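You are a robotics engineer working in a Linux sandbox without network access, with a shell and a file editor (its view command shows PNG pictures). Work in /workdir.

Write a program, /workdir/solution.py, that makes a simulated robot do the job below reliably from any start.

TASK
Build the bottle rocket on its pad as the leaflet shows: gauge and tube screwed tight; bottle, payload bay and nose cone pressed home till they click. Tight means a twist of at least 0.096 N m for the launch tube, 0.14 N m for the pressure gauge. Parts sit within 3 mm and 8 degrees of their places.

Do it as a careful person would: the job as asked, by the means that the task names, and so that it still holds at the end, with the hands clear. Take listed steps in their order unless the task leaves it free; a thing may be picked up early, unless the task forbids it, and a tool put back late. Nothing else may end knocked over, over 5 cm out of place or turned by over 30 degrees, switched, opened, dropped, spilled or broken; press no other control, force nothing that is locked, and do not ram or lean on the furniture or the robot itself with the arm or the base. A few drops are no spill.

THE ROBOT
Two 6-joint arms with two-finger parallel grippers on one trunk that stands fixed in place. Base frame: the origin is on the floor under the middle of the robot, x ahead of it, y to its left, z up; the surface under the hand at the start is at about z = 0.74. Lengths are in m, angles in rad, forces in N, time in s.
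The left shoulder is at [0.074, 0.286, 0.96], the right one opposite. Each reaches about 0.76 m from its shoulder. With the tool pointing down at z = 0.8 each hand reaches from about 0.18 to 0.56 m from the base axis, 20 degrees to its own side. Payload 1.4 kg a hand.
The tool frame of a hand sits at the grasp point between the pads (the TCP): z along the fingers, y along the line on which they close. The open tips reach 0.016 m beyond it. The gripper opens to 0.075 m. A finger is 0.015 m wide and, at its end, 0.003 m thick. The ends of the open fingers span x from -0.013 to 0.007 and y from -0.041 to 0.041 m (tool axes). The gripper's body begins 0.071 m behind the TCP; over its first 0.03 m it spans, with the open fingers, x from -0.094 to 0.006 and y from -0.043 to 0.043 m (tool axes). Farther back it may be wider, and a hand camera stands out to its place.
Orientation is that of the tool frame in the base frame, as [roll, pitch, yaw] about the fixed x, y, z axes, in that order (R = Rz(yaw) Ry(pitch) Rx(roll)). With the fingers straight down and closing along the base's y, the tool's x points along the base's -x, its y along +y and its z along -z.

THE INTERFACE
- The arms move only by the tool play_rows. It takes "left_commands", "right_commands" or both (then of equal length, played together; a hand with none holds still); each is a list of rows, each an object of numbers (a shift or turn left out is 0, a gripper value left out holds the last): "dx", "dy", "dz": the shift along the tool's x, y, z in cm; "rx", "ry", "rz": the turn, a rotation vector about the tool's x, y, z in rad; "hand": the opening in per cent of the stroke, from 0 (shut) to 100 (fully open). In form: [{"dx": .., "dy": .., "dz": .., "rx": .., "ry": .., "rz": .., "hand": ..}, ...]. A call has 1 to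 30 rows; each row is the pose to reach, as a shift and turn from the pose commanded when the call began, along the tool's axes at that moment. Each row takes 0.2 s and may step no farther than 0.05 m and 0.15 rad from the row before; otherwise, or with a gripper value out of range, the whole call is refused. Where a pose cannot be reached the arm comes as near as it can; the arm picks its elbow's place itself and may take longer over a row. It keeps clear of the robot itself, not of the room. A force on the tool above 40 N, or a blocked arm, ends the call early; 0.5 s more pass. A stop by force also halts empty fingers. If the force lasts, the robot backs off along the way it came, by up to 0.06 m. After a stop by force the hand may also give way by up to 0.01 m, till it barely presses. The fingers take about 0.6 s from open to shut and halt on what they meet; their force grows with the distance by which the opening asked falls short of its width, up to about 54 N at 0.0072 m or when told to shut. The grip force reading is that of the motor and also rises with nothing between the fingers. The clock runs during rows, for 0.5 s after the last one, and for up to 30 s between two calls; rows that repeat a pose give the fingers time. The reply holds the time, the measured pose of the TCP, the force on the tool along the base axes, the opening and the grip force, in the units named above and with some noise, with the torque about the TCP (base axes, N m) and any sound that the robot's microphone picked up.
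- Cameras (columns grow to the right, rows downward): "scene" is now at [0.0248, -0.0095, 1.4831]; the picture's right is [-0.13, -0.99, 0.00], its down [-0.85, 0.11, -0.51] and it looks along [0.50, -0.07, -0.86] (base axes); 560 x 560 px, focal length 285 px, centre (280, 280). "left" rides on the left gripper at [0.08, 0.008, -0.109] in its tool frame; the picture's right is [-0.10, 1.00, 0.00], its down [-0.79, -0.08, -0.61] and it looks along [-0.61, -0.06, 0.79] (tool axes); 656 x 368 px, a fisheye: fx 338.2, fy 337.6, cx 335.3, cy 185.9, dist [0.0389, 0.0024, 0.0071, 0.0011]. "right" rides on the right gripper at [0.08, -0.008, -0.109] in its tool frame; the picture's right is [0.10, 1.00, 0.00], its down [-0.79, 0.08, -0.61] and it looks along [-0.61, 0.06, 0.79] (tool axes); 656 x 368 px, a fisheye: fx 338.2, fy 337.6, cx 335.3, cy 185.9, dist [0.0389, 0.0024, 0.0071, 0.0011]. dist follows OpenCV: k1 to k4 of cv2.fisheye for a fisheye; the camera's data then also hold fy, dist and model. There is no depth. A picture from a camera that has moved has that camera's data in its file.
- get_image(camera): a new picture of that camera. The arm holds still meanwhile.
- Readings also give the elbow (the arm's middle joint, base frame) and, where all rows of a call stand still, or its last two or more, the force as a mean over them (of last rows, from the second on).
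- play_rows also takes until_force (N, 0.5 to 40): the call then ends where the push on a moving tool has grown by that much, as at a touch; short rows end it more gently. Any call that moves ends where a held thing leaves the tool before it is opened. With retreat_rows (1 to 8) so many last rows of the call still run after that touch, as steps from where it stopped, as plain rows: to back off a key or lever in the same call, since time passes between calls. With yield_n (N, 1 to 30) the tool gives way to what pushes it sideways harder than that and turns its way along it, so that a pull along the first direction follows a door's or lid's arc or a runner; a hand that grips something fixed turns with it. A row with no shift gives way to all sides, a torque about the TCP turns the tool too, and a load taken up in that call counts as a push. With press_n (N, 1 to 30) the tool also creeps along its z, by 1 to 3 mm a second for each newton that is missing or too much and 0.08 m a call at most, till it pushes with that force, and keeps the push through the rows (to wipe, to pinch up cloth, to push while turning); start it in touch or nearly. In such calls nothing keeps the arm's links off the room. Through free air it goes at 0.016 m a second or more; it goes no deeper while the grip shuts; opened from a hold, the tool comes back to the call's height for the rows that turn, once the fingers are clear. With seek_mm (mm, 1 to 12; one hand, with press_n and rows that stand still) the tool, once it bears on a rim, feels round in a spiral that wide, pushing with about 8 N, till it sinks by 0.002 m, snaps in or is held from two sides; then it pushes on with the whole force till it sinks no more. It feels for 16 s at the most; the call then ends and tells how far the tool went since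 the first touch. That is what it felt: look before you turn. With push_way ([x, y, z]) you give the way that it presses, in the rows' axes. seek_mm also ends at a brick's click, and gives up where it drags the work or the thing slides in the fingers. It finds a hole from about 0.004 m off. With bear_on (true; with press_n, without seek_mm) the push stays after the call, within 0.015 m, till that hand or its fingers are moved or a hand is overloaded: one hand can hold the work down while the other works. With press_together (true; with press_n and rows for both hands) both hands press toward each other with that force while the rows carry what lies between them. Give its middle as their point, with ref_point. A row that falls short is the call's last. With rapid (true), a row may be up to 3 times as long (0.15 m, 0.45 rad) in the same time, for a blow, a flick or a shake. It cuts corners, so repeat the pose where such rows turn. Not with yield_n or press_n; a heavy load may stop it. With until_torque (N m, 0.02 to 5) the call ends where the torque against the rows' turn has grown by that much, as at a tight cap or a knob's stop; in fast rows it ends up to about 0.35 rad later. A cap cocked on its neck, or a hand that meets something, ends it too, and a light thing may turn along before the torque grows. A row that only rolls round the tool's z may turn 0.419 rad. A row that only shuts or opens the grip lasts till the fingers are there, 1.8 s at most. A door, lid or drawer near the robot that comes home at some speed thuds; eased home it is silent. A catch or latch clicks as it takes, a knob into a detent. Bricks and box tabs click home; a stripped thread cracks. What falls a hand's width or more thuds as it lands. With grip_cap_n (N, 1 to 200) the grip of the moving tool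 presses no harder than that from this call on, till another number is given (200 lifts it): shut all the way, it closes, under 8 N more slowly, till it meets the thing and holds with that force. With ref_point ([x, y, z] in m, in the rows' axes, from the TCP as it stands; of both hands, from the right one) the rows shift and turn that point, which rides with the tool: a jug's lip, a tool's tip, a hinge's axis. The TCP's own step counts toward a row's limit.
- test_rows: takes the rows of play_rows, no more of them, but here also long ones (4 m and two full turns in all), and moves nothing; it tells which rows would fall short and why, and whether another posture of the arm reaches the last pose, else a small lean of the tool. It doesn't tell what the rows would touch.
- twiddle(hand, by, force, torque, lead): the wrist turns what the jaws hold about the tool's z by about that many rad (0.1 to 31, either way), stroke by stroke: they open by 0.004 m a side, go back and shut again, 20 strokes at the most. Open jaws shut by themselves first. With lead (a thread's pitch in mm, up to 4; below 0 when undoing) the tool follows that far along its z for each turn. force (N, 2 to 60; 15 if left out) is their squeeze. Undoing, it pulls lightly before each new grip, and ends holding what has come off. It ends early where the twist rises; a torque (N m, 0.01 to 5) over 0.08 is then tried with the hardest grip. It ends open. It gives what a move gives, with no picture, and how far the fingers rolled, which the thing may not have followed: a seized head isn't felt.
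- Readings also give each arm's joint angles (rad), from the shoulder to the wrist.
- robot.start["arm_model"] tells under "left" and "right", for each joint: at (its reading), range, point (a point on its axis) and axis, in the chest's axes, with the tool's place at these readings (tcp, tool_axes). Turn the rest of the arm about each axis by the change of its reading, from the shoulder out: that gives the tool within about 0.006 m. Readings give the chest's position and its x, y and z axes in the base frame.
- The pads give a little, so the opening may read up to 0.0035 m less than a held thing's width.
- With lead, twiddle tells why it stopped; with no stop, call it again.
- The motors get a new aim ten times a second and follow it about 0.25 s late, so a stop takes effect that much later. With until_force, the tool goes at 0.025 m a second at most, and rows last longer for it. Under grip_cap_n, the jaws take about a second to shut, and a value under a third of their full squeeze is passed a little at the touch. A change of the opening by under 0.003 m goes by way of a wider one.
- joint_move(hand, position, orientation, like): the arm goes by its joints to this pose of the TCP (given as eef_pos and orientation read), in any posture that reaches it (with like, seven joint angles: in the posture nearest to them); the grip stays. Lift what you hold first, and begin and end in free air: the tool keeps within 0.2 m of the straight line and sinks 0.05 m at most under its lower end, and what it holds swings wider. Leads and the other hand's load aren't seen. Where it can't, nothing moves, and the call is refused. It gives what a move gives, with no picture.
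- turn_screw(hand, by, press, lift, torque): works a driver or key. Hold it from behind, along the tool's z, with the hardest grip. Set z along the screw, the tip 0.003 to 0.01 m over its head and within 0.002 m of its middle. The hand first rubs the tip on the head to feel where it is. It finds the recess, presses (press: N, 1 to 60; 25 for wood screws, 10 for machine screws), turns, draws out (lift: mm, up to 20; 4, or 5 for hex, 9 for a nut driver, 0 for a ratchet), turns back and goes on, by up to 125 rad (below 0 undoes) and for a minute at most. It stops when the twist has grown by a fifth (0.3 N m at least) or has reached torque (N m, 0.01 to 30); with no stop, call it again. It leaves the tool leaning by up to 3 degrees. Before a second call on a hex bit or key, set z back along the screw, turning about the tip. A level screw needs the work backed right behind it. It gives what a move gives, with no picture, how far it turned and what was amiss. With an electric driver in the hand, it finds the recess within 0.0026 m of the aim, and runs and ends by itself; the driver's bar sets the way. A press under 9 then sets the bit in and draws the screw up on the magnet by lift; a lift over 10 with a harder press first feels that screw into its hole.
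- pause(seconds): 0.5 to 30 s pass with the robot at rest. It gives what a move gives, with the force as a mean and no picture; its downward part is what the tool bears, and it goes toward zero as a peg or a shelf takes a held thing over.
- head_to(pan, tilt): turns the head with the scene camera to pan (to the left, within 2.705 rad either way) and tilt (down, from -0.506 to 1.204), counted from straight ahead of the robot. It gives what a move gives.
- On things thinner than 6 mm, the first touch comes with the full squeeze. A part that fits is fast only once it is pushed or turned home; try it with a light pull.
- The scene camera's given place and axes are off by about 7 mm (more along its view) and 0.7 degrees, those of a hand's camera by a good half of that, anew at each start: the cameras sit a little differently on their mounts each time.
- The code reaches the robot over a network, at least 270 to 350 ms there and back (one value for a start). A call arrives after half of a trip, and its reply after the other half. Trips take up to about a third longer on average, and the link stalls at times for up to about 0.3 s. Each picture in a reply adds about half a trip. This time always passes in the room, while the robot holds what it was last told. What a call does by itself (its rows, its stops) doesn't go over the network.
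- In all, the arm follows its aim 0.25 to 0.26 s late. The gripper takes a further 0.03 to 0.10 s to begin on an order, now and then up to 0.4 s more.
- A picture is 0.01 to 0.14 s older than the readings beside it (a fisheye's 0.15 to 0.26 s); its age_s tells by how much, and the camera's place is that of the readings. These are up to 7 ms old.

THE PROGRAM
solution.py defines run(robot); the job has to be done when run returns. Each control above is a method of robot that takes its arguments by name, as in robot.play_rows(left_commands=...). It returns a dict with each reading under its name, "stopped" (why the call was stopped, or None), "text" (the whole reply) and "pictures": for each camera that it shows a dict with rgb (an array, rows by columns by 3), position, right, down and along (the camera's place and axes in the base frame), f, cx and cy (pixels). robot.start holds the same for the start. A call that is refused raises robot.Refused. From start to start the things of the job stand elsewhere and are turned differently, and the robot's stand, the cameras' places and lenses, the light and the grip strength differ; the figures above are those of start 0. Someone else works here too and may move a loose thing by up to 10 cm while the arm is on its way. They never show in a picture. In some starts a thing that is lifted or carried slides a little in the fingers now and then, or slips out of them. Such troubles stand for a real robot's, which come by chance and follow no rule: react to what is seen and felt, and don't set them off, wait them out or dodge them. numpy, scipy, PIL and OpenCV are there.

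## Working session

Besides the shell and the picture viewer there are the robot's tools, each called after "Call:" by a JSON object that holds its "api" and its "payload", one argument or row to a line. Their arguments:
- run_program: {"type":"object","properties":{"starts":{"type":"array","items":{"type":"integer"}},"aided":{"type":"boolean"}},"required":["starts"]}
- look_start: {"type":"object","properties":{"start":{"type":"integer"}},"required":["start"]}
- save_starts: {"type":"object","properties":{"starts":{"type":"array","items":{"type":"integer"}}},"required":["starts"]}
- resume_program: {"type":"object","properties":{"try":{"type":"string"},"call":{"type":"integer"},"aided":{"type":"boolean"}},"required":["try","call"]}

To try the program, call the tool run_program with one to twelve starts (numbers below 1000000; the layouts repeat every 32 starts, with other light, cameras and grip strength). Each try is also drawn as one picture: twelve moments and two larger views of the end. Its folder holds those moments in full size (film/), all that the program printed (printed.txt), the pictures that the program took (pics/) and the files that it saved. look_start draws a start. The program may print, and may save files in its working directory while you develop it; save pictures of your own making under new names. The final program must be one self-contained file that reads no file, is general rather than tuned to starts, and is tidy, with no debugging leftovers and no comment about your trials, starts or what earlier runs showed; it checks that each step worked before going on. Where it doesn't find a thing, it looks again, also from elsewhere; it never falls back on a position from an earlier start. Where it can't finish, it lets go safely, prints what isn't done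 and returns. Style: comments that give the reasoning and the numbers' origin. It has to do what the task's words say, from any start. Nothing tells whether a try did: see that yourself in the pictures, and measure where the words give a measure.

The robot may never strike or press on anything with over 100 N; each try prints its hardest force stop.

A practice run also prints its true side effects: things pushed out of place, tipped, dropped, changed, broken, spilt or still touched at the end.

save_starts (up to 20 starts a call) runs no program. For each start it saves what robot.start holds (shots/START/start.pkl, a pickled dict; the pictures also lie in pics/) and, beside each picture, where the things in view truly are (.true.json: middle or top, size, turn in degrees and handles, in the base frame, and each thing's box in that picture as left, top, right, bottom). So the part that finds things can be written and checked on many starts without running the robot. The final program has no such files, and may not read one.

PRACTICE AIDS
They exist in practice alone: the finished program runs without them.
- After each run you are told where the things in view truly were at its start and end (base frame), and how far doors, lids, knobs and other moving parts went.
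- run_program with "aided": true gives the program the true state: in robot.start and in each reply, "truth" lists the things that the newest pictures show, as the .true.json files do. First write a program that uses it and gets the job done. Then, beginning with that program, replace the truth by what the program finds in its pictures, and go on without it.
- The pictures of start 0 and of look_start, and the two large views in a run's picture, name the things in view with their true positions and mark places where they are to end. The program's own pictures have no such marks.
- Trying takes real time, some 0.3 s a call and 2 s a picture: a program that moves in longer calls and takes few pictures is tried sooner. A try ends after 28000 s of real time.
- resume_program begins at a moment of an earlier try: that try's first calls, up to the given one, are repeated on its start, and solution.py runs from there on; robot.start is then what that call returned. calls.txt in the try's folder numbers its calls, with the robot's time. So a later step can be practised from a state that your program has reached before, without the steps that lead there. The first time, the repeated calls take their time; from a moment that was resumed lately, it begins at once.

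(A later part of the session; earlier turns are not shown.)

```bash
cd /workdir && cat src/h_space.py src/i_arm.py src/k_scout.py
```

```text
# ---------------------------------------------------------------------------
# Keeping clear of things
# ---------------------------------------------------------------------------

ROOMY = 0.035       # clearances are not told apart beyond this
STROKE = 0.075      # the gripper's full opening


def finger_balls():
    """Balls (x, y, z, radius) that fill the finger on the +y side."""
    balls = []
    for z in (13.7, 8, 1, -7, -15, -24, -34, -45, -55):
        front, back, inner, outer, thin = (np.interp(-z, -FINGER[:, 0], c) for c in FINGER.T[1:])
        for share in np.linspace(0, 1, math.ceil((front - back) / (9 - min(z, 0) / 8)) + 1):
            r = (outer + share * (thin - outer) - inner) / 2
            balls.append((front - r + share * (back - front + 2 * r), inner + r, z, r))
    return np.array(balls) * MM


FINGER_BALLS = finger_balls()
# The gripper's body, its motor, the camera and its stalk; all are 4 mm larger than life.
BODY_BALLS = np.array(
    [(x, y, -84, 22) for x in (-78, -56, -32, -10) for y in (-38, -13, 13, 38)]
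    + [(-44, 0, z, 42) for z in (-125, -160)] + [(80, y, -110, 19) for y in (-7, 7)]
    + [(x, 0, -128 + x / 5, 12) for x in (5, 25, 45, 62)]) * MM


def hand_balls(gap, load=np.zeros((0, 4))):
    """The hand's balls and those of its load, for an opening or for each of a stack of openings."""
    balls = np.vstack([BODY_BALLS, load, FINGER_BALLS, FINGER_BALLS * [1, -1, 1, 1]])
    side = np.repeat([0, 0.5, -0.5], [len(BODY_BALLS) + len(load), len(FINGER_BALLS), len(FINGER_BALLS)])
    return balls + np.multiply.outer(gap, np.outer(side, [0, 1, 0, 0]))


def link_balls(points):
    """Balls along the forearm and the wrist."""
    share = np.linspace(0, 1, 6)[:, None]
    line = points[..., 2:3, :] * (1 - share) + points[..., 3:4, :] * share
    line = np.concatenate([line, points[..., 4:5, :]], -2)
    return np.concatenate([line, np.full(line.shape[:-1] + (1,), 0.055)], -1)


def placed(T, balls):
    centres = carry(T, balls[..., :3])
    return np.concatenate([centres, np.broadcast_to(balls[..., 3:], centres.shape[:-1] + (1,))], -1)


def room_between(a, b):
    """The narrowest gap between two sets of balls."""
    return (cdist(a[:, :3], b[:, :3]) - a[:, 3:] - b[:, 3]).min()


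class Space:
    """What one arm has to keep clear of."""

    def __init__(self, world, arm, ignore=(), loaded=False, other_arm=True):
        self.arm = arm
        self.solids = [(inv(t.pose()), t.shape) for t in world.things if t.known()
                       and not any(t.rides_on(n) for n in (*ignore, arm))] + [(np.eye(4), TRUNK)]
        self.load = np.vstack([np.zeros((0, 4))] + [np.pad(carry(t.local, t.shape.skin), ((0, 0), (0, 1)))
                                                    for t in world.things if loaded and t.parent is arm])
        other = world.arms[world.arms[0] is arm]
        self.other = np.vstack([link_balls(other.points), placed(other.tool, BODY_BALLS[::3]),
                                [[*other.tool[:3, 3], 0.05]]]) if other_arm else np.zeros((0, 4))

    def clearance(self, q, gap, grazing=False):
        """How far the arm stays from everything, for each of a stack of joint readings.

        With grazing, the fingertips may come down to the table."""
        points, _, tool = self.arm.chain(q)
        balls = np.concatenate([link_balls(points), placed(tool, hand_balls(gap, self.load))], 1)
        centres, radii = balls[..., :3].reshape(-1, 3), balls[..., 3].ravel()
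        room = centres[:, 2] - radii - TABLE
        if grazing:
            room[(radii < 0.005) & (room > -0.0015)] += 0.01
        room = np.minimum(room, ROOMY)
        for T, shape in self.solids:
            middle = carry(inv(T), shape.centre)
            near = np.flatnonzero(centres[:, 2] - radii < middle[2] + shape.radius + ROOMY)
            near = near[norm(centres[near] - middle) - radii[near] < shape.radius + ROOMY]
            if len(near):
                room[near] = np.minimum(room[near], shape.distance(carry(T, centres[near])) - radii[near])
        room = room.reshape(len(q), -1).min(1)
        coarse = balls[:, ::3]
        if len(self.other):
            apart = norm(coarse[:, :, None, :3] - self.other[:, :3]) - self.other[:, 3] - 0.02
            room = np.minimum(room, (apart.min(2) - coarse[..., 3]).min(1))
        # The arm's own foot is a column 0.05 m in radius under its shoulder.
        camera = carry(tool, BODY_BALLS[18, :3]) - shoulder(self.arm.side)
        return np.minimum(room, np.where(camera[:, 2] < 0.08, norm(camera[:, :2]) - 0.07, ROOMY))

    def sweep(self, a, b):
        """Joint readings from a to b, close enough together for nothing to slip between them."""
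        return np.linspace(a, b, 2 + int(self.length(a, b) / 0.008))

    @staticmethod
    def length(a, b):
        """About how far the hand's farthest point goes; the figures are each joint's lever."""
        return norm((a - b) * [0.5, 0.5, 0.4, 0.24, 0.18, 0.12])

    def stops(self, start, goal):
        """Where a path may turn: above and behind both of its ends, and high over the table."""
        arm, poses = self.arm, []
        for q in (start, goal):
            T = arm.chain(q)[2]
            back, home = -T[:3, 2], -level(q[0])
            poses += [shifted(T, way * far) for far in (0.03, 0.07, 0.13, 0.2)
                      for way in (UP, back, unit(UP + home), unit(UP + 3 * home))]
        for bearing in np.linspace(start[0], goal[0], 3):
            poses += [frame(shoulder(arm.side) + out * level(bearing) + up * UP, pointing(bearing, tilt))
                      for out, up, tilt in ((0.3, 0, 0.1), (0.45, 0.03, 0.55), (0.33, 0.17, 0.5),
                                            (0.48, 0.17, 0.9))]
        stops = arm.solve(np.array(poses))
        return np.vstack([start, goal, stops[slack(stops) > 0.03]])

    def path(self, goal, gap):
        """The shortest way by some stops that keeps clear, as closely spaced joint readings."""
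        stops = self.stops(self.arm.q, goal)
        ends, at_ends = self.arm.chain(stops[:2])[2][:, :3, 3], self.clearance(stops[:2], gap)

        def spare(q, wanted):
            """Near its ends a path can't be asked for more room than the ends have."""
            away = norm(self.arm.chain(q)[2][:, None, :3, 3] - ends)
            asked = at_ends - 0.0015 + wanted * 10 * np.maximum(away - 0.05, 0)
            return self.clearance(q, gap) - np.minimum(wanted, asked.min(1))

        for wanted in (0.025, 0.008):
            cost = self.length(stops[:, None], stops) + 0.03
            bad = spare(stops, wanted) < 0
            cost[bad] = cost[:, bad] = 0
            proved = set()
            for _ in range(120):
                _, before = dijkstra(cost, indices=1, return_predecessors=True)
                if before[0] < 0:
                    break
                route = [0]
                while route[-1] != 1:
                    route.append(before[route[-1]])
                legs = list(zip(route, route[1:]))
                for i, j in legs:
                    if (i, j) not in proved and spare(self.sweep(stops[i], stops[j]), wanted).min() < 0:
                        cost[i, j] = cost[j, i] = 0
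                        break
                    proved.add((i, j))
                else:
                    return np.vstack([self.sweep(stops[i], stops[j])[1:] for i, j in legs])
        raise Trouble(f'no clear way for the {self.arm.name} arm')


# ---------------------------------------------------------------------------
# Moving an arm
# ---------------------------------------------------------------------------

class Arm(ArmModel):
    """The poses given to these methods are where the tool is to be in truth."""

    def __init__(self, robot, state, name, start):
        super().__init__(state, name, start)
        self.robot = robot
        self.command = self.reading
        self.lead = np.zeros(6)     # what is added to a command, against sag and friction
        self.opening = STROKE
        self.parked = False
        self.stopped, self.heard = None, ''

    def play(self, commands, **options):
        """Play poses as the motors count them. Returns False if that was stopped on the way."""
        self.parked = False
        for first in range(0, len(commands), 30):
            batch = commands[first:first + 30]
            steps = inv(self.command) @ np.array(batch)
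            rows = [dict(zip(('dx', 'dy', 'dz', 'rx', 'ry', 'rz', 'hand'),
                             map(float, (*100 * D[:3, 3], *rotvec(D), 100 * self.opening / STROKE))))
                    for D in steps]
            try:
                reply = self.robot.play_rows(**{f'{self.name}_commands': rows}, **options)
            except self.robot.Refused as refusal:
                raise Trouble(f'a move of the {self.name} arm was refused: {refusal}') from None
            self.read(reply)
            self.command = batch[-1]
            self.heard += str(reply.get('heard') or '')
            self.stopped = reply['stopped'] or ('out of reach' in reply['text'] and 'out of reach')
            if self.stopped:
                self.command = self.reading
                return False
        return True

    def follow(self, q, pace=0.045, hold=0, **options):
        """Go along joint readings, at most pace (one figure, or one for each) in a row's time."""
        poses = np.concatenate([[self.command], nudged(forward(self.side, q)[2], self.lead)])
        steps = inv(poses[:-1]) @ poses[1:]
        pace = np.broadcast_to(pace, len(q))
        # A row may step 0.05 m and 0.15 rad; slow rows turn more slowly too.
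        time = np.r_[0, np.cumsum(np.maximum(
            norm(steps[:, :3, 3]) / pace, norm(rotvec(steps)) / np.minimum(0.13, 8 * pace)) + 1e-9)]
        commands = []
        for t in np.linspace(0, time[-1], math.ceil(time[-1]) + 1)[1:]:
            i = min(np.searchsorted(time, t), len(q)) - 1
            share = (t - time[i]) / (time[i + 1] - time[i])
            commands.append(nudged(poses[i], share * offset(poses[i], poses[i + 1])))
        return self.play(commands + commands[-1:] * hold, **options)

    def reach(self, poses):
        q = self.solve(np.array(poses))
        if slack(q).min() < 0:
            raise Trouble(f'out of the {self.name} arm\'s reach')
        return q

    def line(self, T, pace=0.015):
        """Go straight to T."""
        if not self.follow(self.reach([T]), pace):
            raise Trouble(f'the {self.name} arm was stopped: {self.stopped}')

    def settle(self, T, across=0.001, along=0.002, tries=4, pace=0.015):
        """Go straight to T, and correct until the readings agree: across and along the upright.
        The height is corrected only once, as the fingers may be standing on something."""
        self.line(T, pace)
        for again in range(tries):
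            miss = offset(self.tool, T)
            if norm(miss[:2]) < across and (abs(miss[2]) < along or again) and norm(miss[3:]) < 0.012:
                return
            self.trim(T, [0.7, 0.7, 0, 0.7, 0.7, 0.7] if again else [0.9, 0.9, 0.9, 0.7, 0.7, 0.7])
            self.line(T, pace)

    def trim(self, T, share=0.9, point=None):
        """From now on, make up for a share of the tool's miss of T, as it shows at some point."""
        miss = offset(self.tool, T)
        lever = np.zeros(3) if point is None else point - self.tool[:3, 3]
        miss[:3] += np.cross(miss[3:], lever)
        miss *= share
        miss[:3] -= np.cross(miss[3:], lever)
        self.lead = np.clip(self.lead + miss, -LEAD_LIMIT, LEAD_LIMIT)

    def press(self, T, point, force):
        """With the tool at T, bear down on a point with so many N.

        Each joint is sent as far beyond as its share of the load calls for. A command that merely
        lay lower would also push outward, and cock the part."""
        torques = np.cross(self.axes, point - self.points) @ (-force * UP)
        if not self.follow(self.reach([T]) + torques / STIFFNESS, 0.008, hold=1):
            raise Trouble(f'the {self.name} arm was stopped: {self.stopped}')

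    def grip(self, opening, squeeze=None):
        """Bring the fingers to an opening, pressing with no more than a squeeze in N on the way."""
        self.opening = min(opening, STROKE)
        self.play([self.command] * (6 if squeeze else 2), **({'grip_cap_n': squeeze} if squeeze else {}))

    def roll_lag(self):
        """By how much the last joint trails its command, clockwise."""
        return (inverse(self.side, self.command) - self.q)[5]

    def ease(self):
        """Stop pushing against whatever the hand has met."""
        self.line(self.tool)


LEAD_LIMIT = six(10, 10, 14, 2, 2, 2)       # more than sag and friction call for
STIFFNESS = np.array([120, 120, 120, 45, 11, 11])   # of the joints, in N m for each rad of lag


# ---------------------------------------------------------------------------
# Looking and moving about
# ---------------------------------------------------------------------------

class Scout:
    def __init__(self, robot):
        self.robot = robot
        self.world = World(robot.start, functools.partial(Arm, robot))
        self.arms, self.parts = self.world.arms, self.world.parts

    def look(self, arm, *focus, widely=False):
        picture = self.robot.get_image(camera=arm.name)['pictures'][arm.name]
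        return self.world.study(picture, arm.camera, focus, widely)

    def look_closely(self, *focus):
        """Look with each hand that is out over the table."""
        scores = {}
        for arm in self.arms:
            if not arm.parked:
                self.look(arm, *focus)
                scores.update({t: max(s, scores.get(t, -1)) for t, s in self.world.scores.items()})
        self.world.scores = scores

    def other(self, arm):
        return self.arms[self.arms[0] is arm]

    def look_from_above(self):
        for arm in self.arms:
            self.park(arm)
        picture = self.robot.get_image(camera='scene')['pictures']['scene']
        self.world.head.local = camera_pose(picture)
        return self.world.study(picture, self.world.head_camera)

    def travel(self, arm, T):
        """Go to T by a clear way, the other arm having made room."""
        self.park(self.other(arm))
        self.move(arm, T)

    def move(self, arm, T):
        space = Space(self.world, arm, loaded=True)
        gap = max(arm.gap, arm.opening)
        q = space.path(arm.reach([T])[0], gap)
        arm.lead = np.array([0, 0, SAG, 0, 0, 0])
        if not arm.follow(q, np.clip(0.005 + 1.2 * space.clearance(q, gap), 0.008, 0.045)):
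            raise Trouble(f'the {arm.name} arm was stopped: {arm.stopped}')

    def park(self, arm):
        if not arm.parked and not any(thing.parent is arm for thing in self.world.things):
            self.move(arm, self.post(arm, 65, 0.27, 1.0, 10, 65))
            arm.parked = True

    @staticmethod
    def post(arm, bearing, out, z, tilt, facing):
        """A pose by bearing and distance from the shoulder; degrees count to the arm's own side."""
        place = shoulder(arm.side) + out * level(arm.side * bearing * DEG)
        return frame([*place[:2], z], pointing(arm.side * facing * DEG, tilt * DEG))

    def lend_an_eye(self, arm, thing, moves):
        """Bring the other hand's camera to where it sees a held thing's foot across the view of
        the holding hand, which tells depth poorly. It leaves room for some moves of that hand."""
        helper, foot = self.other(arm), thing.place()
        way, far, dip, aside, tilt = np.array(list(itertools.product(
            np.arange(0, 360, 15) * DEG, (0.2, 0.25, 0.3, 0.36), np.array([15, 25, 35, 45]) * DEG,
            np.array([-35, 0, 35]) * DEG, np.array([10, 22, 34, 46]) * DEG))).T
        rays = np.cos(dip)[:, None] * level(way) - np.sin(dip)[:, None] * UP
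        tools = frame(foot - far[:, None] * rays, pointing(way + aside, tilt)) @ frame(-helper.camera.local[:3, 3])
        x, y, z = np.einsum('nij,ni->jn', (tools @ helper.camera.local)[:, :3, :3], rays)
        across, down = abs(np.arctan2(x, z)) / DEG, np.arctan2(y, z) / DEG
        # The fingers fill the middle of the picture's lower half.
        shown = (across < 38) & (down > -20) & (down < np.where(across > 26, 8, -9))
        q = helper.solve(tools)
        able = shown & (slack(q) > 0.15)
        rays, far, tools, q = rays[able], far[able], tools[able], q[able]
        if not len(q):
            return
        space = Space(self.world, helper)
        space.other = np.vstack([space.other + [*move, 0] for move in (np.zeros(3), *moves)])
        worth = norm(np.cross(rays, unit(foot - arm.camera.place()))) / (far + 0.1)
        bodies = arm.bodies(helper.camera) + [(t.shape, t.pose(), t) for t in self.world.things
                                              if t.known() and t is not thing]
        points, best = carry(thing.pose(), thing.shape.skin), []
        for i in np.argsort(-worth):
            if len(best) < 25 and space.clearance(q[i:i + 1], helper.gap)[0] > 0.025:
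                eye = (tools[i] @ helper.camera.local)[:3, 3]
                hidden = cast(bodies, eye, unit(points - eye))[0] < norm(points - eye) - 0.003
                best.append((worth[i] * (1 - hidden.mean()), i))
        for worth, i in sorted(best)[:-4:-1]:
            with contextlib.suppress(Trouble):
                note(f'helper worth {worth:.1f} far {far[i]}') #DEV
                return self.move(helper, tools[i])

    def survey(self):
        """Find everything. Seeing the same things from many postures also tells the arms' errors."""
        world = self.world
        self.polls = {} #DEV
        self.robot.head_to(pan=0, tilt=0.95)
        views = [self.look_from_above()]
        for arm, post in itertools.product(self.arms, SURVEY):
            for kind in LANDMARKS:
                if not self.parts[kind].found:
                    world.find(self.parts[kind], views[-1:], SURE, fallen=False)
            self.travel(arm, self.post(arm, *post))
            views.append(self.look(arm, widely=True))
        for kind in TELLTALES:
            if kind in self.parts and self.parts[kind].parent is None:
                world.find(self.parts[kind], views, SEEN / 2, fallen=False)
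                self.polls[kind] = world.polls #DEV

    def seek(self, thing):
        """Find a thing, if it has been lost sight of: from above, then from ever more sides.
        Whatever else is missing is sought along with it."""
        if thing.known():
            return
        note(f'=== seek {thing.kind}') #DEV
        views = [self.look_from_above()]
        last = thing.last_place if thing.last_place is not None else self.parts['pad'].place()
        posts = sorted(((arm, self.post(arm, *post)) for arm in self.arms for post in SURVEY),
                       key=lambda p: norm(carry(p[1], [-0.08, 0, 0.2]) - last))
        for arm, T in posts:
            try:
                self.travel(arm, shifted(T, 0.02 * UP))
            except Trouble:
                continue
            views.append(self.look(arm))
            # After setbacks it may be a look-alike that is found first, so more views are waited for.
            if len(views) % 2 == 0 or len(views) < 2 * min(self.world.setbacks, 5):
                continue
            for lost in self.world.things:
                if not lost.found and lost.kind != 'rocket':
                    self.world.find(lost, views, np.interp(len(views), (3, 9, 13), (SURE, SEEN, 0.7 * SEEN)))
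                    note('  find', lost.kind, self.world.polls, lost.parent and lost.parent.kind) #DEV
            if thing.known():
                return
        raise Trouble(f'the {thing.kind} is not to be seen')


SAG = 0.003
LANDMARKS = ('pad', 'rack', 'stand', 'can', 'collar', 'nose')
SURVEY = [(45, 0.2, 0.97, 0, 20), (15, 0.38, 0.97, 4, -60), (-30, 0.43, 0.97, 12, -55),
          (0, 0.36, 1.0, 28, -5), (-15, 0.32, 0.97, 0, 10), (-45, 0.2, 0.97, 0, 5)]
```

```bash
cd /workdir && cat src/j_plan.py
```

```text
# ---------------------------------------------------------------------------
# Choosing grips, and routes for a thing that one grip can't take all the way
# ---------------------------------------------------------------------------

@dataclass
class Grip:
    pose: np.ndarray    # the tool in the thing's frame
    point: np.ndarray   # the middle between the pads, in the thing's frame
    width: float        # the opening that is read when the thing is held
    opening: float      # the opening with which the fingers pass over it
    back: float         # how far the tool draws back along its z to be clear of it
    cost: float


# Where each kind is best held, in mm: the point's x and height, the way that the tool leans
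# (degrees), how far toward the fingertips the point lies from the TCP, the least height of the tips
# (they stay over the table and over the rim of what the part sinks into), the part's width there,
# and the lean that suits best.
HOLDS = dict(
    gauge=[(0, 22, 0, 5, 9, 40, 10)],
    tube=[(0, 80, 0, 3, 60, 20, 10)],
    seal=[(0, 4, 0, 12, 0.5, 33, 10)],
    collar=[(0, 40, 0, 3, 20, 48, 15)],
    can=[(0, 52, 45, 4, 30, 61, 20)],
    fin=[(30, 42, 180, 3, 20, 4, 30), (38, 34, 180, 6, 20, 4, -10), (27, 40, 0, 3, 20, 4, -40)],
    bottle=[(0, 115, 0, 3, 80, 52, 30)],
    bay=[(0, 14, 0, 5, 3, 60, 15)],
    ballast=[(0, 13.5, 0, 12.5, 10.3, 43, 10)],
    chute=[(0, 22, 0, 5, 9, 27, 15)],
    nose=[(0, 36, 0, 8, 12, 59, 20)])
# Other places by which a part can be held if it has fallen or is hard to get at: the point's x and
# height, the axes of a tool that would come straight down there, and the width.
ODD_HOLDS = dict(
    gauge=[(0, z, DOWN, width) for z, width in ((17, 40), (25, 40), (6, 23))],
    tube=[(0, z, DOWN, 20) for z in (25, 47, 75)],
    seal=[(0, z, DOWN, 33) for z in (3, 5)],
    collar=[(0, z, DOWN, 48) for z in (12, 26, 41)],
    can=[(0, z, rot_z(45 * DEG) @ DOWN, 61) for z in (9, 31, 55)],
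    fin=[(22, 30, DOWN, 4), (42, 18, DOWN, 4), (27.5, 8, rot_z(TURN / 4) @ DOWN, 55),
         (27.5, 16, rot_z(TURN / 4) @ DOWN, 55), (6, 32, rot_x(TURN / 4), 64)],
    bottle=[(0, z, DOWN, 52) for z in (72, 95, 120)],
    bay=[(0, z, DOWN, width) for z, width in ((6, 60), (19, 60), (29, 52))],
    ballast=[(0, z, DOWN, 43) for z in (4, 9, 14)],
    chute=[(0, z, DOWN, 27) for z in (8, 17, 26)],
    nose=[(0, z, DOWN, 59) for z in (10, 26, 42)])
# The squeeze in N: gentle for what is hollow or soft, hard for the thin tube that has to be screwed.
SQUEEZE = dict(gauge=20, tube=45, seal=4, collar=10, can=15, fin=20, bottle=12, bay=20, ballast=20,
               chute=10, nose=15)


def tried_grip(kind, pose, point, width, spare, cost):
    """A list with that grip, if the hand then touches the thing with its pads alone."""
    shape = SHAPES[kind]
    balls = placed(pose, hand_balls(min(width + 3, 1.1 * width) * MM))
    back = np.clip(0.028 - carry(inv(pose), shape.corners)[:, 2].min(), 0.04, 0.085)
    # The pads give by about 1 mm, and the bottle a little itself. The seal is squeezed by 1.9 mm:
    # at 0.44 N a mm that holds it, yet leaves it round enough to pass over the tube.
    read = width - dict(bottle=3, seal=1.9, fin=0.4, tube=2).get(kind, 0.8)
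    grip = Grip(pose, point, read * MM, min((width + spare) * MM, STROKE), back, cost)
    return [grip] if (shape.distance(balls[:, :3]) - balls[:, 3]).min() > 0 else []


@functools.cache
def good_grips(kind):
    grips = []
    tips = np.array([(x, 0, FINGER[0, 0]) for x in FINGER[0, 1:3]]) * MM
    for (x, z, facing, depth, lowest, width, best), tilt in itertools.product(HOLDS[kind], range(-40, 71, 10)):
        # A shallow grip is taken nearer to the corner of the tips that hangs lowest.
        within = np.array([4 * math.sin(tilt * DEG) * (depth > 10), 0, depth]) * MM
        point = np.array([x, 0, z]) * MM
        pose = frame(point, pointing(facing * DEG, tilt * DEG)) @ frame(-within)
        pose[2, 3] += max(0, lowest * MM - carry(pose, tips)[:, 2].min())
        grips += tried_grip(kind, pose, point, width, 16, min(0.5 * ((tilt - best) / 40) ** 2, 1.5))
    return grips


@functools.cache
def odd_grips(kind):
    """Grips from all sides, out to the very tips; a round part holds even a little short of its middle."""
    grips = []
    for (x, z, axes, width), tilt in itertools.product(ODD_HOLDS[kind], range(-175, 181, 5)):
        pads = [(0, 4, 0), (0, 9, 0.3), (0, 12.5, 0.8), (4, 13, 1.2), (-3.5, 13, 1.2)]
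        if kind != 'fin' and 30 < tilt < 70:
            pads += [(aside, 15 + 0.08 * width, 3) for aside in (-4, 0)]
        point = np.array([x, 0, z]) * MM
        off_centre = norm(point - SHAPES[kind].centre) / 0.04
        for aside, depth, cost in pads * (tilt % 15 == 0 or 40 < tilt < 60):
            pose = frame(point, axes @ rot_y(tilt * DEG)) @ frame([-aside * MM, 0, -depth * MM])
            grips += tried_grip(kind, pose, point, width, 9, 1.5 + cost + off_centre)
    return grips


def likenesses(kind):
    """The turns about its own axis that make no difference to a thing."""
    return np.arange(0, TURN, dict(fin=TURN, can=TURN / 4).get(kind, SPIN_STEP))


SPIN_STEP = 10 * DEG
LIFT = 0.03         # takes any part out of its holder


@dataclass
class Fit:
    """How a part goes onto its base. Heights are those of its foot over its seat, in m."""
    mouth: float        # where the close fit begins
    clear: float        # where it is above everything
    play: float         # how far off it may be at the mouth and still go in
    rests: float = 0    # where the hand leaves off lowering it
    push: float = 3     # the force, in N, with which it is pressed down there
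    shove: float = 4    # the force with which it is helped on if it sticks before that
    snaps: bool = False


SET_DOWN, INTO_RACK = Fit(0.011, 0.004, 0.004, push=1), Fit(0.009, 0.009, 0.0015, push=1)
HOVER = 0.018


@dataclass
class Station:
    """A pose in which a thing is taken or left, and what that costs with each arm and grip."""
    pose: np.ndarray
    cost: np.ndarray    # by arm and grip
    spin: np.ndarray    # by arm and grip: the best turn of the thing about its own axis
    base: Thing = None  # what it rests on there
    fit: Fit = None
    giver: Arm = None   # for a station in the air: the arm that hands the thing to the other
    turn: float = 0     # how far the base has to be turned first


class Router:
    """Plans how one thing gets from where it is to where it belongs."""

    def __init__(self, world, thing, held_by=None, odd=False):
        """held_by is the grip in which the thing is now. With odd, odd grips may be used to take it."""
        self.world, self.thing, self.in_hand = world, thing, bool(held_by)
        extra = []
        if held_by:
            extra = [dataclasses.replace(held_by, pose=inv(thing.local), cost=0)]
        elif odd:
            self.grips = odd_grips(thing.kind)
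            costs = self.source().cost + [grip.cost for grip in self.grips]
            best = {}       # for each arm and each way of the tool
            for arm, i in zip(*np.unravel_index(np.argsort(costs, None)[:np.isfinite(costs).sum()], costs.shape)):
                best.setdefault((arm, *self.grips[i].pose[:3, 1:3].ravel().round(2)), i)
            extra = [self.grips[i] for i in set(best.values())]
        self.grips = good_grips(thing.kind) + extra

    def costs(self, poses, rise):
        """What it costs each arm to hold the thing at some poses with each grip, to draw back from
        there, and to lift it. The cost grows from 0 as a joint nears its end or the hand an obstacle."""
        grips = self.grips
        tools = poses[..., None, :, :] @ np.array([grip.pose for grip in grips])
        back = tools @ frame([[0, 0, -grip.back] for grip in grips])
        gaps = np.broadcast_to([grip.opening for grip in grips], tools.shape[:-2])
        costs = np.full((2, *gaps.shape), np.inf)
        for arm, cost in zip(self.world.arms, costs):
            space = Space(self.world, arm, [self.thing], other_arm=False)
            q = arm.solve(np.array([tools, back, shifted(tools, rise * UP)]))
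            # Near a straight elbow, a few mm more of reach take a great deal of its range.
            margin = np.minimum(slack(q), 0.5 * (q[..., 2] - 0.45)).min(0)
            able = (margin > 0.02) & (tools[..., 2, 2] < 0.5)
            if able.any():
                q = q[:, able]
                room = np.min([space.clearance(k, gaps[able], grazing=True) for k in q], 0)
                cost[able] = (np.where(room > 0.001, (np.maximum(0.012 - room, 0) / 0.007) ** 2, np.inf)
                              + (np.maximum(0.3 - margin[able], 0) / 0.2) ** 2
                              + 0.3 * (q[0, :, 4] - TURN / 4) ** 2 + 0.08 * q[0, :, 5] ** 2)
        # After a setback the costs are shaken up, so that the same thing is not tried over and over.
        setbacks = self.world.setbacks
        return costs + max(setbacks - 1, 0) * np.random.default_rng(setbacks).random(costs.shape)

    def station(self, pose, base=None, fit=SET_DOWN, spins=None, to_turn=False):
        """With to_turn, the hand should be able to go on clockwise from there."""
        spins = likenesses(self.thing.kind) if spins is None else spins
        costs = self.costs(spun(pose, spins), max(LIFT, fit.clear + HOVER))
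        if to_turn:
            easy = costs < costs.min((0, 1, 2)) + 3
            run = np.cumprod([np.roll(easy, k, 1) for k in range(1, 16)], 0).sum(0) * SPIN_STEP
            costs += 1.5 / (run + 0.3)
        return Station(pose, costs.min(1), spins[costs.argmin(1)], base, fit)

    def source(self):
        pose = self.thing.pose()
        if self.in_hand:
            cost = np.full((2, len(self.grips)), np.inf)
            cost[self.world.arms.index(self.thing.parent), -1] = 0
            return Station(pose, cost, cost)
        return self.station(pose)

    def spots(self):
        """Some free places on the table, well within the area in which things have stood."""
        world, thing = self.world, self.thing
        hull = ConvexHull(np.array(world.footprint)).equations
        points = grid(np.subtract(*AREA), (np.array(AREA[1]) / 0.01).astype(int), 0.02).reshape(-1, 2)
        points = points[(points @ hull[:, :2].T + hull[:, 2]).max(1) < 0]
        points = np.c_[points, np.full(len(points), TABLE)]
        solids = Space(world, world.arms[0], [thing]).solids
        room = np.min([shape.distance(carry(T, points + z * UP))
                       for T, shape in solids for z in (0.01, 0.06)], 0)
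        spots = []
        for i in np.argsort(-np.minimum(room, 0.09) + 0.02 * points[:, 0]):
            if room[i] > thing.shape.high[0] + 0.02 and all(norm(points[i] - p) > 0.055 for p in spots):
                spots.append(points[i])
        return spots[:24]

    def relays(self):
        """Ever more places where the thing might be set down for a new grip."""
        world, kind = self.world, self.thing.kind
        yield []
        if kind == 'fin':
            rack = world.parts['rack']
            taken = [fin.place() for fin in world.fins if fin.known() and fin.parent not in world.arms]
            yield [self.station(T, rack, INTO_RACK) for T in rack.pose() @ np.array(RACK_SLOTS)
                   if all(norm(T[:3, 3] - p) > 0.02 for p in taken)]
        spots, step = self.spots(), dict(fin=45, can=30).get(kind, 360)
        spins = likenesses(kind)[::1 if step < 360 else 2]
        yield [self.station(frame(p, rot_z(yaw * DEG)), spins=spins)
               for p in spots for yaw in range(0, 90 if kind == 'can' else 360, step)]
        arms = np.arange(2)[:, None] + np.zeros(len(self.grips))
        yield [Station(None, np.where(arms == i, HANDOVER_COST, np.inf), arms * 0, giver=arm)
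               for i, arm in enumerate(world.arms)]

    def route(self, goals):
        """The first leg of the cheapest route to one of some stations."""
        stations = [self.source(), *goals]
        for more in self.relays():
            stations += more
            leg = self.first_leg(stations, len(goals))
            if leg.cost < 2 * LEG_COST + 1.5:
                return leg
        while leg.end and leg.end.giver:
            leg.meeting = self.meeting(leg.arm, leg.grip, leg.then)
            if leg.meeting:
                break
            leg.end.cost[self.world.arms.index(leg.arm), [grip is leg.grip for grip in self.grips]] = np.inf
            leg = self.first_leg(stations, len(goals))
        return leg

    def first_leg(self, stations, goals):
        """Of the cheapest route from the first station to one of the next so many."""
        price = np.array([grip.cost / 2 for grip in self.grips])
        only_good = np.where(np.arange(len(price)) < len(good_grips(self.thing.kind)), 0, np.inf)
        arrive = np.float32([station.cost + price for station in stations])
        leave = np.float32([np.where(self.world.arms[0] is s.giver, [[np.inf], [0]], [[0], [np.inf]]) + price
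                            if s.giver else s.cost + price for s in stations])
        leave[1:] += only_good
        legs = np.array([(arrive + cost).min((1, 2)) for cost in leave]) + LEG_COST
        legs[1:1 + goals] = np.inf
        total, before = dijkstra(np.where(legs < np.inf, legs, 0), indices=0, return_predecessors=True)
        stops = [1 + total[1:1 + goals].argmin()]
        if total[stops[0]] == np.inf:
            return Leg(np.inf)
        while before[stops[0]]:
            stops.insert(0, before[stops[0]])
        at = np.unravel_index((leave[0] + arrive[stops[0]]).argmin(), leave[0].shape)
        end, then, goal = (stations[stop] for stop in (stops[0], stops[:2][-1], stops[-1]))
        return Leg(total[stops[-1]], self.world.arms[at[0]], self.grips[at[1]], stations[0].spin[at],
                   end, end.spin[at], then, goal)

    def meeting(self, giver, held_by, then):
        """How an arm can hand the thing to the other, for the way on to a station: the pose of the
        giver's tool, and the taker's grip with its turn about the thing's axis. None if it can't."""
        taker = self.world.arms[self.world.arms[0] is giver]
        theirs = placed(held_by.pose, hand_balls(np.array([held_by.width, held_by.opening])))
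        theirs = np.vstack([*theirs, theirs[1] - [*held_by.pose[:3, 2] * 0.02, 0]])
        takes = []
        for grip, onward in zip(good_grips(self.thing.kind), then.cost[self.world.arms.index(taker)]):
            for spin in likenesses(self.thing.kind)[::3 if self.thing.kind != 'can' else 1] if onward < np.inf else ():
                pose = spun(np.eye(4), spin) @ grip.pose
                own = np.vstack([placed(pose @ frame([0, 0, -back]), hand_balls(gap))
                                 for back, gap in ((0, grip.width), (0, grip.opening), (0.02, grip.opening))])
                room = room_between(own, theirs)
                if room > 0.002:
                    takes.append((grip, spin, inv(held_by.pose) @ pose,
                                  grip.cost + onward + (max(0.012 - room, 0) / 0.007) ** 2))
        if not takes:
            return None
        tools = np.array([frame(place, pointing(-giver.side * yaw * DEG, tilt * DEG) @ rot_z(roll * DEG))
                          for place in MEETING_PLACES for yaw in (20, 45, 70, 95) for tilt in (15, 40, 65, 90)
                          for roll in range(-120, 121, 30)])
        q = giver.solve(tools)
        tools, q = tools[slack(q) > 0.15], q[slack(q) > 0.15]
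        meets = tools[:, None] @ np.array([take[2] for take in takes])
        r = taker.solve(np.array([meets, meets @ frame([0, 0, -0.08])]))
        margin = np.minimum(slack(r).min(0), slack(q)[:, None])
        costs = (np.where(margin > 0.1, (np.maximum(0.5 - margin, 0) / 0.3) ** 2, np.inf)
                 + [take[3] for take in takes] + 5 * tools[:, None, 2, 3])
        spaces = [Space(self.world, arm, [self.thing], other_arm=False) for arm in (giver, taker)]
        for i, j in zip(*np.unravel_index(np.argsort(costs, None)[:min(np.isfinite(costs).sum(), 300)], costs.shape)):
            links = link_balls(giver.chain(q[i])[0]), link_balls(taker.chain(r[0, i, j])[0])
            hands = placed(tools[i], BODY_BALLS), placed(meets[i, j], BODY_BALLS)
            if min(spaces[0].clearance(q[i:i + 1], STROKE).min(), spaces[1].clearance(r[:, i, j], STROKE).min(),
                   room_between(np.vstack([links[0], hands[0]]), links[1]),
                   room_between(links[0], hands[1])) > 0.02:
                return tools[i], *takes[j][:2]
        return None

    def swing(self, angle):
        """How best to take hold of the thing to turn it about its axis: the arm, the grip, the turn
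        of the thing at which to begin, and how much of angle is done in one stroke."""
        thing, step = self.thing, math.copysign(SPIN_STEP, angle)
        around = np.arange(0, TURN, SPIN_STEP)
        costs = self.costs(spun(thing.pose(), around), 0)
        starts = np.rint(likenesses(thing.kind) / SPIN_STEP).astype(int)
        count = min(math.ceil(angle / step), 18)
        ahead = costs[:, (starts + np.arange(count + 1)[:, None] * int(np.sign(angle))) % len(around)]
        # What rides on the thing turns with the hand, so it need only be missed at the start.
        riders = self.world.group(thing)[1:]
        for (i, start), (j, grip) in itertools.product(enumerate(starts), enumerate(self.grips * bool(riders))):
            balls = placed(spun(thing.pose(), around[start]) @ grip.pose, hand_balls(grip.opening))
            room = min((r.shape.distance(carry(inv(r.pose()), balls[:, :3])) - balls[:, 3]).min() for r in riders)
            ahead[:, :, i, j] += np.inf if room < 0.001 else (max(0.008 - room, 0) / 0.005) ** 2
        done = np.minimum(np.arange(1, count + 1) * SPIN_STEP, abs(angle))
        worst = np.maximum.accumulate(ahead, 1)[:, 1:]
        total = worst + [grip.cost for grip in self.grips] + (1.5 * min(abs(angle), 3) / done)[:, None, None]
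        a, n, i, j = np.unravel_index(total.argmin(), total.shape)
        if total[a, n, i, j] == np.inf:
            raise Trouble(f'no way to turn the {thing.kind}')
        return self.world.arms[a], self.grips[j], around[starts[i]], math.copysign(done[n], angle)


@dataclass
class Leg:
    cost: float             # of the whole route
    arm: Arm = None
    grip: Grip = None
    taken_at: float = 0     # the turn about the thing's own axis with which the grip is taken
    end: Station = None
    left_at: float = 0      # the same where it is left
    then: Station = None    # the station after that
    goal: Station = None
    meeting: tuple = None   # if the leg ends in the air: see Router.meeting()


LEG_COST, HANDOVER_COST = 2.5, 1.5
MEETING_PLACES = [(x, y, z) for x in (0.33, 0.42) for y in (-0.1, 0.1) for z in (0.93, 1.06)]
```

```bash
cd /workdir && cat src/l_hands.py
```

```text
# ---------------------------------------------------------------------------
# Taking, lowering, turning and letting go
# ---------------------------------------------------------------------------

@dataclass
class Seat:
    """The place that a thing is to take: at local on a base, or in the room if there is none."""
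    thing: Thing
    base: Thing
    local: np.ndarray
    fit: Fit
    aside: np.ndarray = 0       # where it is being tried, counted from where it seems to be
    asked: float = 0            # the height to which it has last been sent

    def pose(self):
        return self.base.pose() @ self.local if self.base else self.local

    def there(self):
        """The thing's pose, counted from the seat."""
        return inv(self.pose()) @ self.thing.pose()

    def height(self):
        return self.there()[2, 3]

    def tool(self, height):
        """Where the tool is when the thing that it holds is so high over the seat."""
        return shifted(self.pose() @ frame(height * UP), self.aside) @ inv(self.thing.local)

    def haunts(self):
        """Poses on the base in which a thing that is missed may turn up: home, or caught on the mouth."""
        return [shifted(self.local, height * UP) for height in (0, self.fit.mouth) if self.base]

    def guesses(self):
        """Offsets at which to try the thing: a sunflower spiral, whose points lie evenly a play apart."""
        return [0.75 * self.fit.play * math.sqrt(k) * level(2.4 * k) for k in range(12)]


class Hands(Scout):
    def __init__(self, robot):
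        super().__init__(robot)
        self.grip = None    # the grip that was taken last
        for thing in self.parts['tube'], *self.world.fins:
            thing.seat = Seat(thing, thing.parent, thing.local, INTO_RACK)

    def held(self):
        return next((thing for thing in self.world.things if thing.parent in self.arms), None)

    @staticmethod
    def holds(arm, grip):
        """Whether the fingers have stopped where the thing's width should stop them."""
        return abs(arm.gap - grip.width) < min(0.003, 0.6 * grip.width)

    def take(self, thing, arm, grip, spin):
        """Close the hand on a thing. It is looked at on the way, as it may have been moved."""
        planned = thing.pose()

        def aim(back, up=0):
            return shifted(spun(thing.pose(), spin) @ grip.pose @ frame([0, 0, -back]), up * UP)

        # Fingers that stand on the table can't be steered, so the hand is brought in line above it.
        balls = placed(aim(0), hand_balls(grip.opening))
        over = max(self.world.ground(thing.place()) + 0.0045 - (balls[:, 2] - balls[:, 3]).min(), 0)
        arm.opening = grip.opening
        self.travel(arm, aim(grip.back))
        for back in (grip.back, 0):
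            self.look(arm, thing)
            if thing.parent not in self.arms and self.world.scores.get(thing, 1) < (0.1 if thing.parent else 0.2):
                self.doubt(thing)
                raise Trouble(f'the {thing.kind} is not where it was')
            if norm(offset(planned, thing.pose()) / six(15, 15, 15, 20, 20, 20)) > 1:
                raise Trouble(f'the {thing.kind} has moved')
            if back:
                arm.settle(aim(back), 0.002, 0.004, 2)
                arm.line(aim(0.012, over))
                arm.trim(aim(0.012, over))
            arm.settle(aim(0, over), pace=0.004)
        if over > 0.001:
            arm.line(aim(0, -over / 2), 0.004)
        self.shut(thing, arm, grip, spin)

    def doubt(self, thing):
        """Have a thing sought anew, unless it is in a hand or part of the rocket."""
        if thing.known() and thing.parent not in self.arms and not thing.built:
            self.world.lose(thing)

    def shut(self, thing, arm, grip, spin):
        # The rubber seal has to stay round, so the fingers stop as soon as they hold it.
        arm.grip(grip.width if thing.kind == 'seal' else 0, SQUEEZE[thing.kind])
        note(f'gap {arm.gap * 1e3:.1f}') #DEV
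        thing.touched = True
        if not self.holds(arm, grip):
            self.release(arm, grip)
            self.doubt(thing)
            raise Trouble(f'the {thing.kind} is not well between the fingers')
        # The pads centre the thing between them and square it to their faces.
        seen, meant = inv(arm.tool) @ spun(thing.pose(), spin), inv(grip.pose)
        point = carry(meant, grip.point)
        local = shifted(swung(meant, point, rot_y(offset(meant, seen)[4])),
                        (carry(seen, grip.point) - point) * [1, 0, 1])
        for rider in self.world.things:
            if rider.parent is thing:
                rider.local = frame(R=rot_z(-spin)) @ rider.local
        thing.put(arm, local, six(1, 0.4, 1, 0.7, 2, 0.7), point)
        self.grip = grip

    @staticmethod
    def release(arm, grip):
        arm.grip(grip.opening)
        arm.line(arm.tool @ frame([0, 0, -grip.back]), 0.012)

    def hand_over(self, thing, tool, grip, spin):
        """Hold a thing out at a pose of the tool, and take it from there with the other hand."""
        giver, held_by = thing.parent, self.grip
        self.travel(giver, tool)
        self.watch(thing)
        self.take(thing, self.other(giver), grip, spin)
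        self.release(giver, held_by)
        self.park(giver)
        self.watch(thing)

    def watch(self, thing, base=None):
        """Look at a held thing, and at its base. It may have slid up or down the pads, or tipped."""
        arm, grip, before = thing.parent, self.grip, thing.local
        gone = not self.holds(arm, grip)
        if not gone:
            up = arm.tool[2, :3]
            thing.blur(six(0.2, 0.1, 0.6, 0.1, 0.7, 0.1), carry(thing.local, grip.point),
                       rot_y(math.atan2(up[0], up[2])))
            self.look_closely(thing, *[base] * bool(base))
            # The fingers don't close on the seal's going, so only the pictures tell of that.
            slid = norm(carry(grip.pose @ thing.local, grip.point) - grip.point)
            gone = thing.kind == 'seal' and (self.world.scores.get(thing, 1) < 0.13 or slid > 0.01)
        if gone:
            self.world.lose(thing)
            self.release(arm, grip)
            raise Trouble(f'the {thing.kind} is no longer between the fingers')
        if base and self.world.scores.get(base, 1) < UNSEEN:
            if self.world.scores.get(self.parts['pad'], 1) < SEEN:
                self.doubt(self.parts['pad'])
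            raise Trouble(f'the {base.kind} is not where it was')
        if base and (self.world.scores.get(thing, 1) < 0.1 or norm(offset(before, thing.local)[3:]) > 10 * DEG):
            raise Trouble(f'the {thing.kind} does not sit in the hand as it did')

    def lift(self, thing, height=LIFT):
        """Lift a held thing; if it is still on its seat, then until it is clear of that."""
        arm, seat = thing.parent, thing.seat
        if seat and norm(seat.there()[:2, 3]) < 0.025:
            height = max(height, seat.fit.clear + HOVER - seat.height())
        arm.line(shifted(arm.tool, (height + 2 * SAG) * UP), 0.01)
        self.watch(thing)

    def lower(self, seat):
        """Bring a held thing over its seat and down into it. Where it meets a rim, it is lifted
        off and tried a little to one side: the joints stick too much for it to be rubbed in."""
        thing, fit, arm = seat.thing, seat.fit, seat.thing.parent
        arm.heard = ''
        self.travel(arm, seat.tool(fit.clear + HOVER))
        self.watch(thing, seat.base)
        thing.seat = seat
        for seat.asked in np.linspace(fit.clear + 0.012, min(fit.mouth, fit.clear) + 0.008,
                                      2 + int(abs(fit.clear - fit.mouth) / 0.02)):
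            arm.line(seat.tool(seat.asked))
            arm.trim(seat.tool(seat.asked), 0.7)
        if seat.base:
            down = (fit.rests - seat.height()) * UP
            self.lend_an_eye(arm, thing, [down, down - self.grip.back * arm.tool[:3, 2], 0.02 * UP])
        for seat.aside in seat.guesses():
            if seat.base:
                self.align(seat)
            sunk = self.sink(seat)
            if seat.base and seat.base.built:
                seat.base.blur(six(0.7, 0.7, 0.2, 0.3, 0.3, 4))     # rubbing may have dragged it round
            if sunk or not seat.base:
                return
            # On turning back, the joints' friction swallows some 8 mm of the command.
            arm.line(seat.tool(fit.mouth + 0.02), 0.01)
            seat.asked = fit.mouth + 0.009
            arm.line(seat.tool(seat.asked))
            # Meeting the rim may have pushed it askew.
            thing.blur(six(1, 0.1, 1.5, 0.3, 4, 0.3), carry(thing.local, self.grip.point))
        raise Trouble(f'the {thing.kind} does not go in')

    @staticmethod
    def creep(seat, step, share):
        """Send the hand a step lower than before, so that no joint turns back. Returns by how much the
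        thing's foot misses the seat's axis; a share of that is made up for from then on."""
        thing, arm = seat.thing, seat.thing.parent
        seat.asked -= step
        arm.line(seat.tool(seat.asked), 0.006)
        aim = seat.tool(seat.height())
        arm.trim(aim, share * np.array([1, 1, 0, 0.5, 0.5, 0.5]), thing.place())
        note(f'  to {seat.asked * 1e3:.1f} h {seat.height() * 1e3:.1f} off', (thing.place() - (aim @ thing.local)[:3, 3])[:2] * 1e3, offset(aim, arm.tool)[3:] / DEG, 'F', arm.force, arm.heard) #DEV
        return norm((aim @ thing.local)[:2, 3] - thing.place()[:2])

    def align(self, seat):
        """Steer the thing's foot to about 3 mm over the mouth."""
        fit = seat.fit
        for i in range(8):
            if i in (0, 2):
                self.watch(seat.thing, seat.base)
            miss = self.creep(seat, np.clip(0.5 * (seat.height() - fit.mouth - 0.004), 0.0003, 0.004), 0.7)
            over = seat.height() - fit.mouth
            if i > 1 and (over < 0.0005 or over < 0.007 and miss < max(0.5 * fit.play, 0.0008)):
                break
        note(f'aligned {seat.thing.kind} in {i} aside', seat.aside * 1e3, 'miss %.1f' % (miss * 1e3), 'h %.1f' % (seat.height() * 1e3)) #DEV

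    def sink(self, seat):
        """Lower the thing while it follows, then press it. Returns whether it has gone all the way."""
        thing, fit, arm = seat.thing, seat.fit, seat.thing.parent
        behind, stuck = 0, False
        while seat.height() > fit.rests + 0.001 and not stuck:
            # Each step lands some 0.5 mm to one side, so short ones give a close fit several chances.
            before = seat.height()
            step = min(2.5 * fit.play, 0.004) if abs(before - fit.mouth) < 0.004 else 0.008 if before < fit.mouth else 0.004
            step = min(step, before - fit.rests + 0.001)
            if self.creep(seat, step, 0.5 * (before > fit.mouth - 0.001)) > 0.0045 and seat.base:
                return False        # it is sliding down the outside
            # In free air, too, the hand stops up to 3 mm short of a step or beyond it.
            went = before - seat.height()
            behind = max(behind + step - went, 0)
            stuck = behind > 0.0055 and went < 0.4 * step
        if seat.height() > max(fit.mouth - 0.003, fit.rests + 0.003):
            return False
        for _ in range(10):
            before = seat.height()
            force = fit.push if before < fit.rests + 0.002 else fit.shove
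            if force:
                arm.press(seat.tool(before), thing.place(), force)
                note(f'  press h {seat.height() * 1e3:.1f} off', offset(seat.tool(seat.height()), arm.tool) / six(*[1] * 6), 'F', arm.force, arm.heard) #DEV
            if seat.height() > before - 0.0015:
                break
        return self.click_home(seat) if fit.snaps else not fit.shove or seat.height() < fit.rests + 0.004

    def click_home(self, seat):
        """Press a part ever harder until it has clicked and is down. Returns whether it is.

        A pull would tell nothing: the rocket stands loose on its tube and would come along."""
        thing, arm = seat.thing, seat.thing.parent
        for force in (11, 16, 22):
            if seat.height() > 0.012 or 'snap' in arm.heard and seat.height() < 0.0015:
                break
            arm.press(seat.tool(seat.height()), thing.place(), force)
            note(f'  click {force} h {seat.height() * 1e3:.1f} F', arm.force, arm.heard) #DEV
        return seat.height() < (0.006 if 'snap' in arm.heard else 0.002)

    def let_go(self, seat):
        """Open the hand, draw it back, and see where the thing has come to rest."""
        arm = seat.thing.parent
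        arm.ease()
        self.leave(seat)
        self.draw_back(arm, seat.thing)

    def draw_back(self, arm, thing):
        arm.line(arm.tool @ frame([0, 0, -self.grip.back]), 0.012)
        self.look_closely(thing)

    def leave(self, seat):
        """Open the hand. The thing is taken to stay upright over its seat, turned as it was held."""
        there = seat.there()
        seat.thing.parent.grip(self.grip.opening)
        if seat.base:
            shift, sigma = np.clip(there[2, 3], 0, 0.006) / 2 * UP, six(0.8, 0.8, 4, 1.5, 1.5, 1.5)
        else:
            shift, sigma = seat.local[:3, :3] @ there[:3, 3] * [1, 1, 0], six(2, 2, 0.1, 0, 0, 2)
        seat.thing.put(seat.base, spun(shifted(seat.local, shift), heading(there[:3, 0])), sigma)

    @staticmethod
    def arc(arm, start, axis, angle, sink=0.0):
        """The joint readings that swing the tool from start about the z of axis, sinking on the way."""
        shares = np.linspace(0, 1, int(abs(angle) / 0.05) + 2)[1:]
        return arm.reach([shifted(swung(start, axis[:3, 3], rot(axis[:3, 2] * angle * k)), -sink * k * UP)
                          for k in shares])

    @staticmethod
    def turned(start, end, about):
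        """The turn about the upright from one pose to another; it is taken to be near about."""
        return wrap(heading((end @ inv(start))[:3, 0]) - about) + about
```

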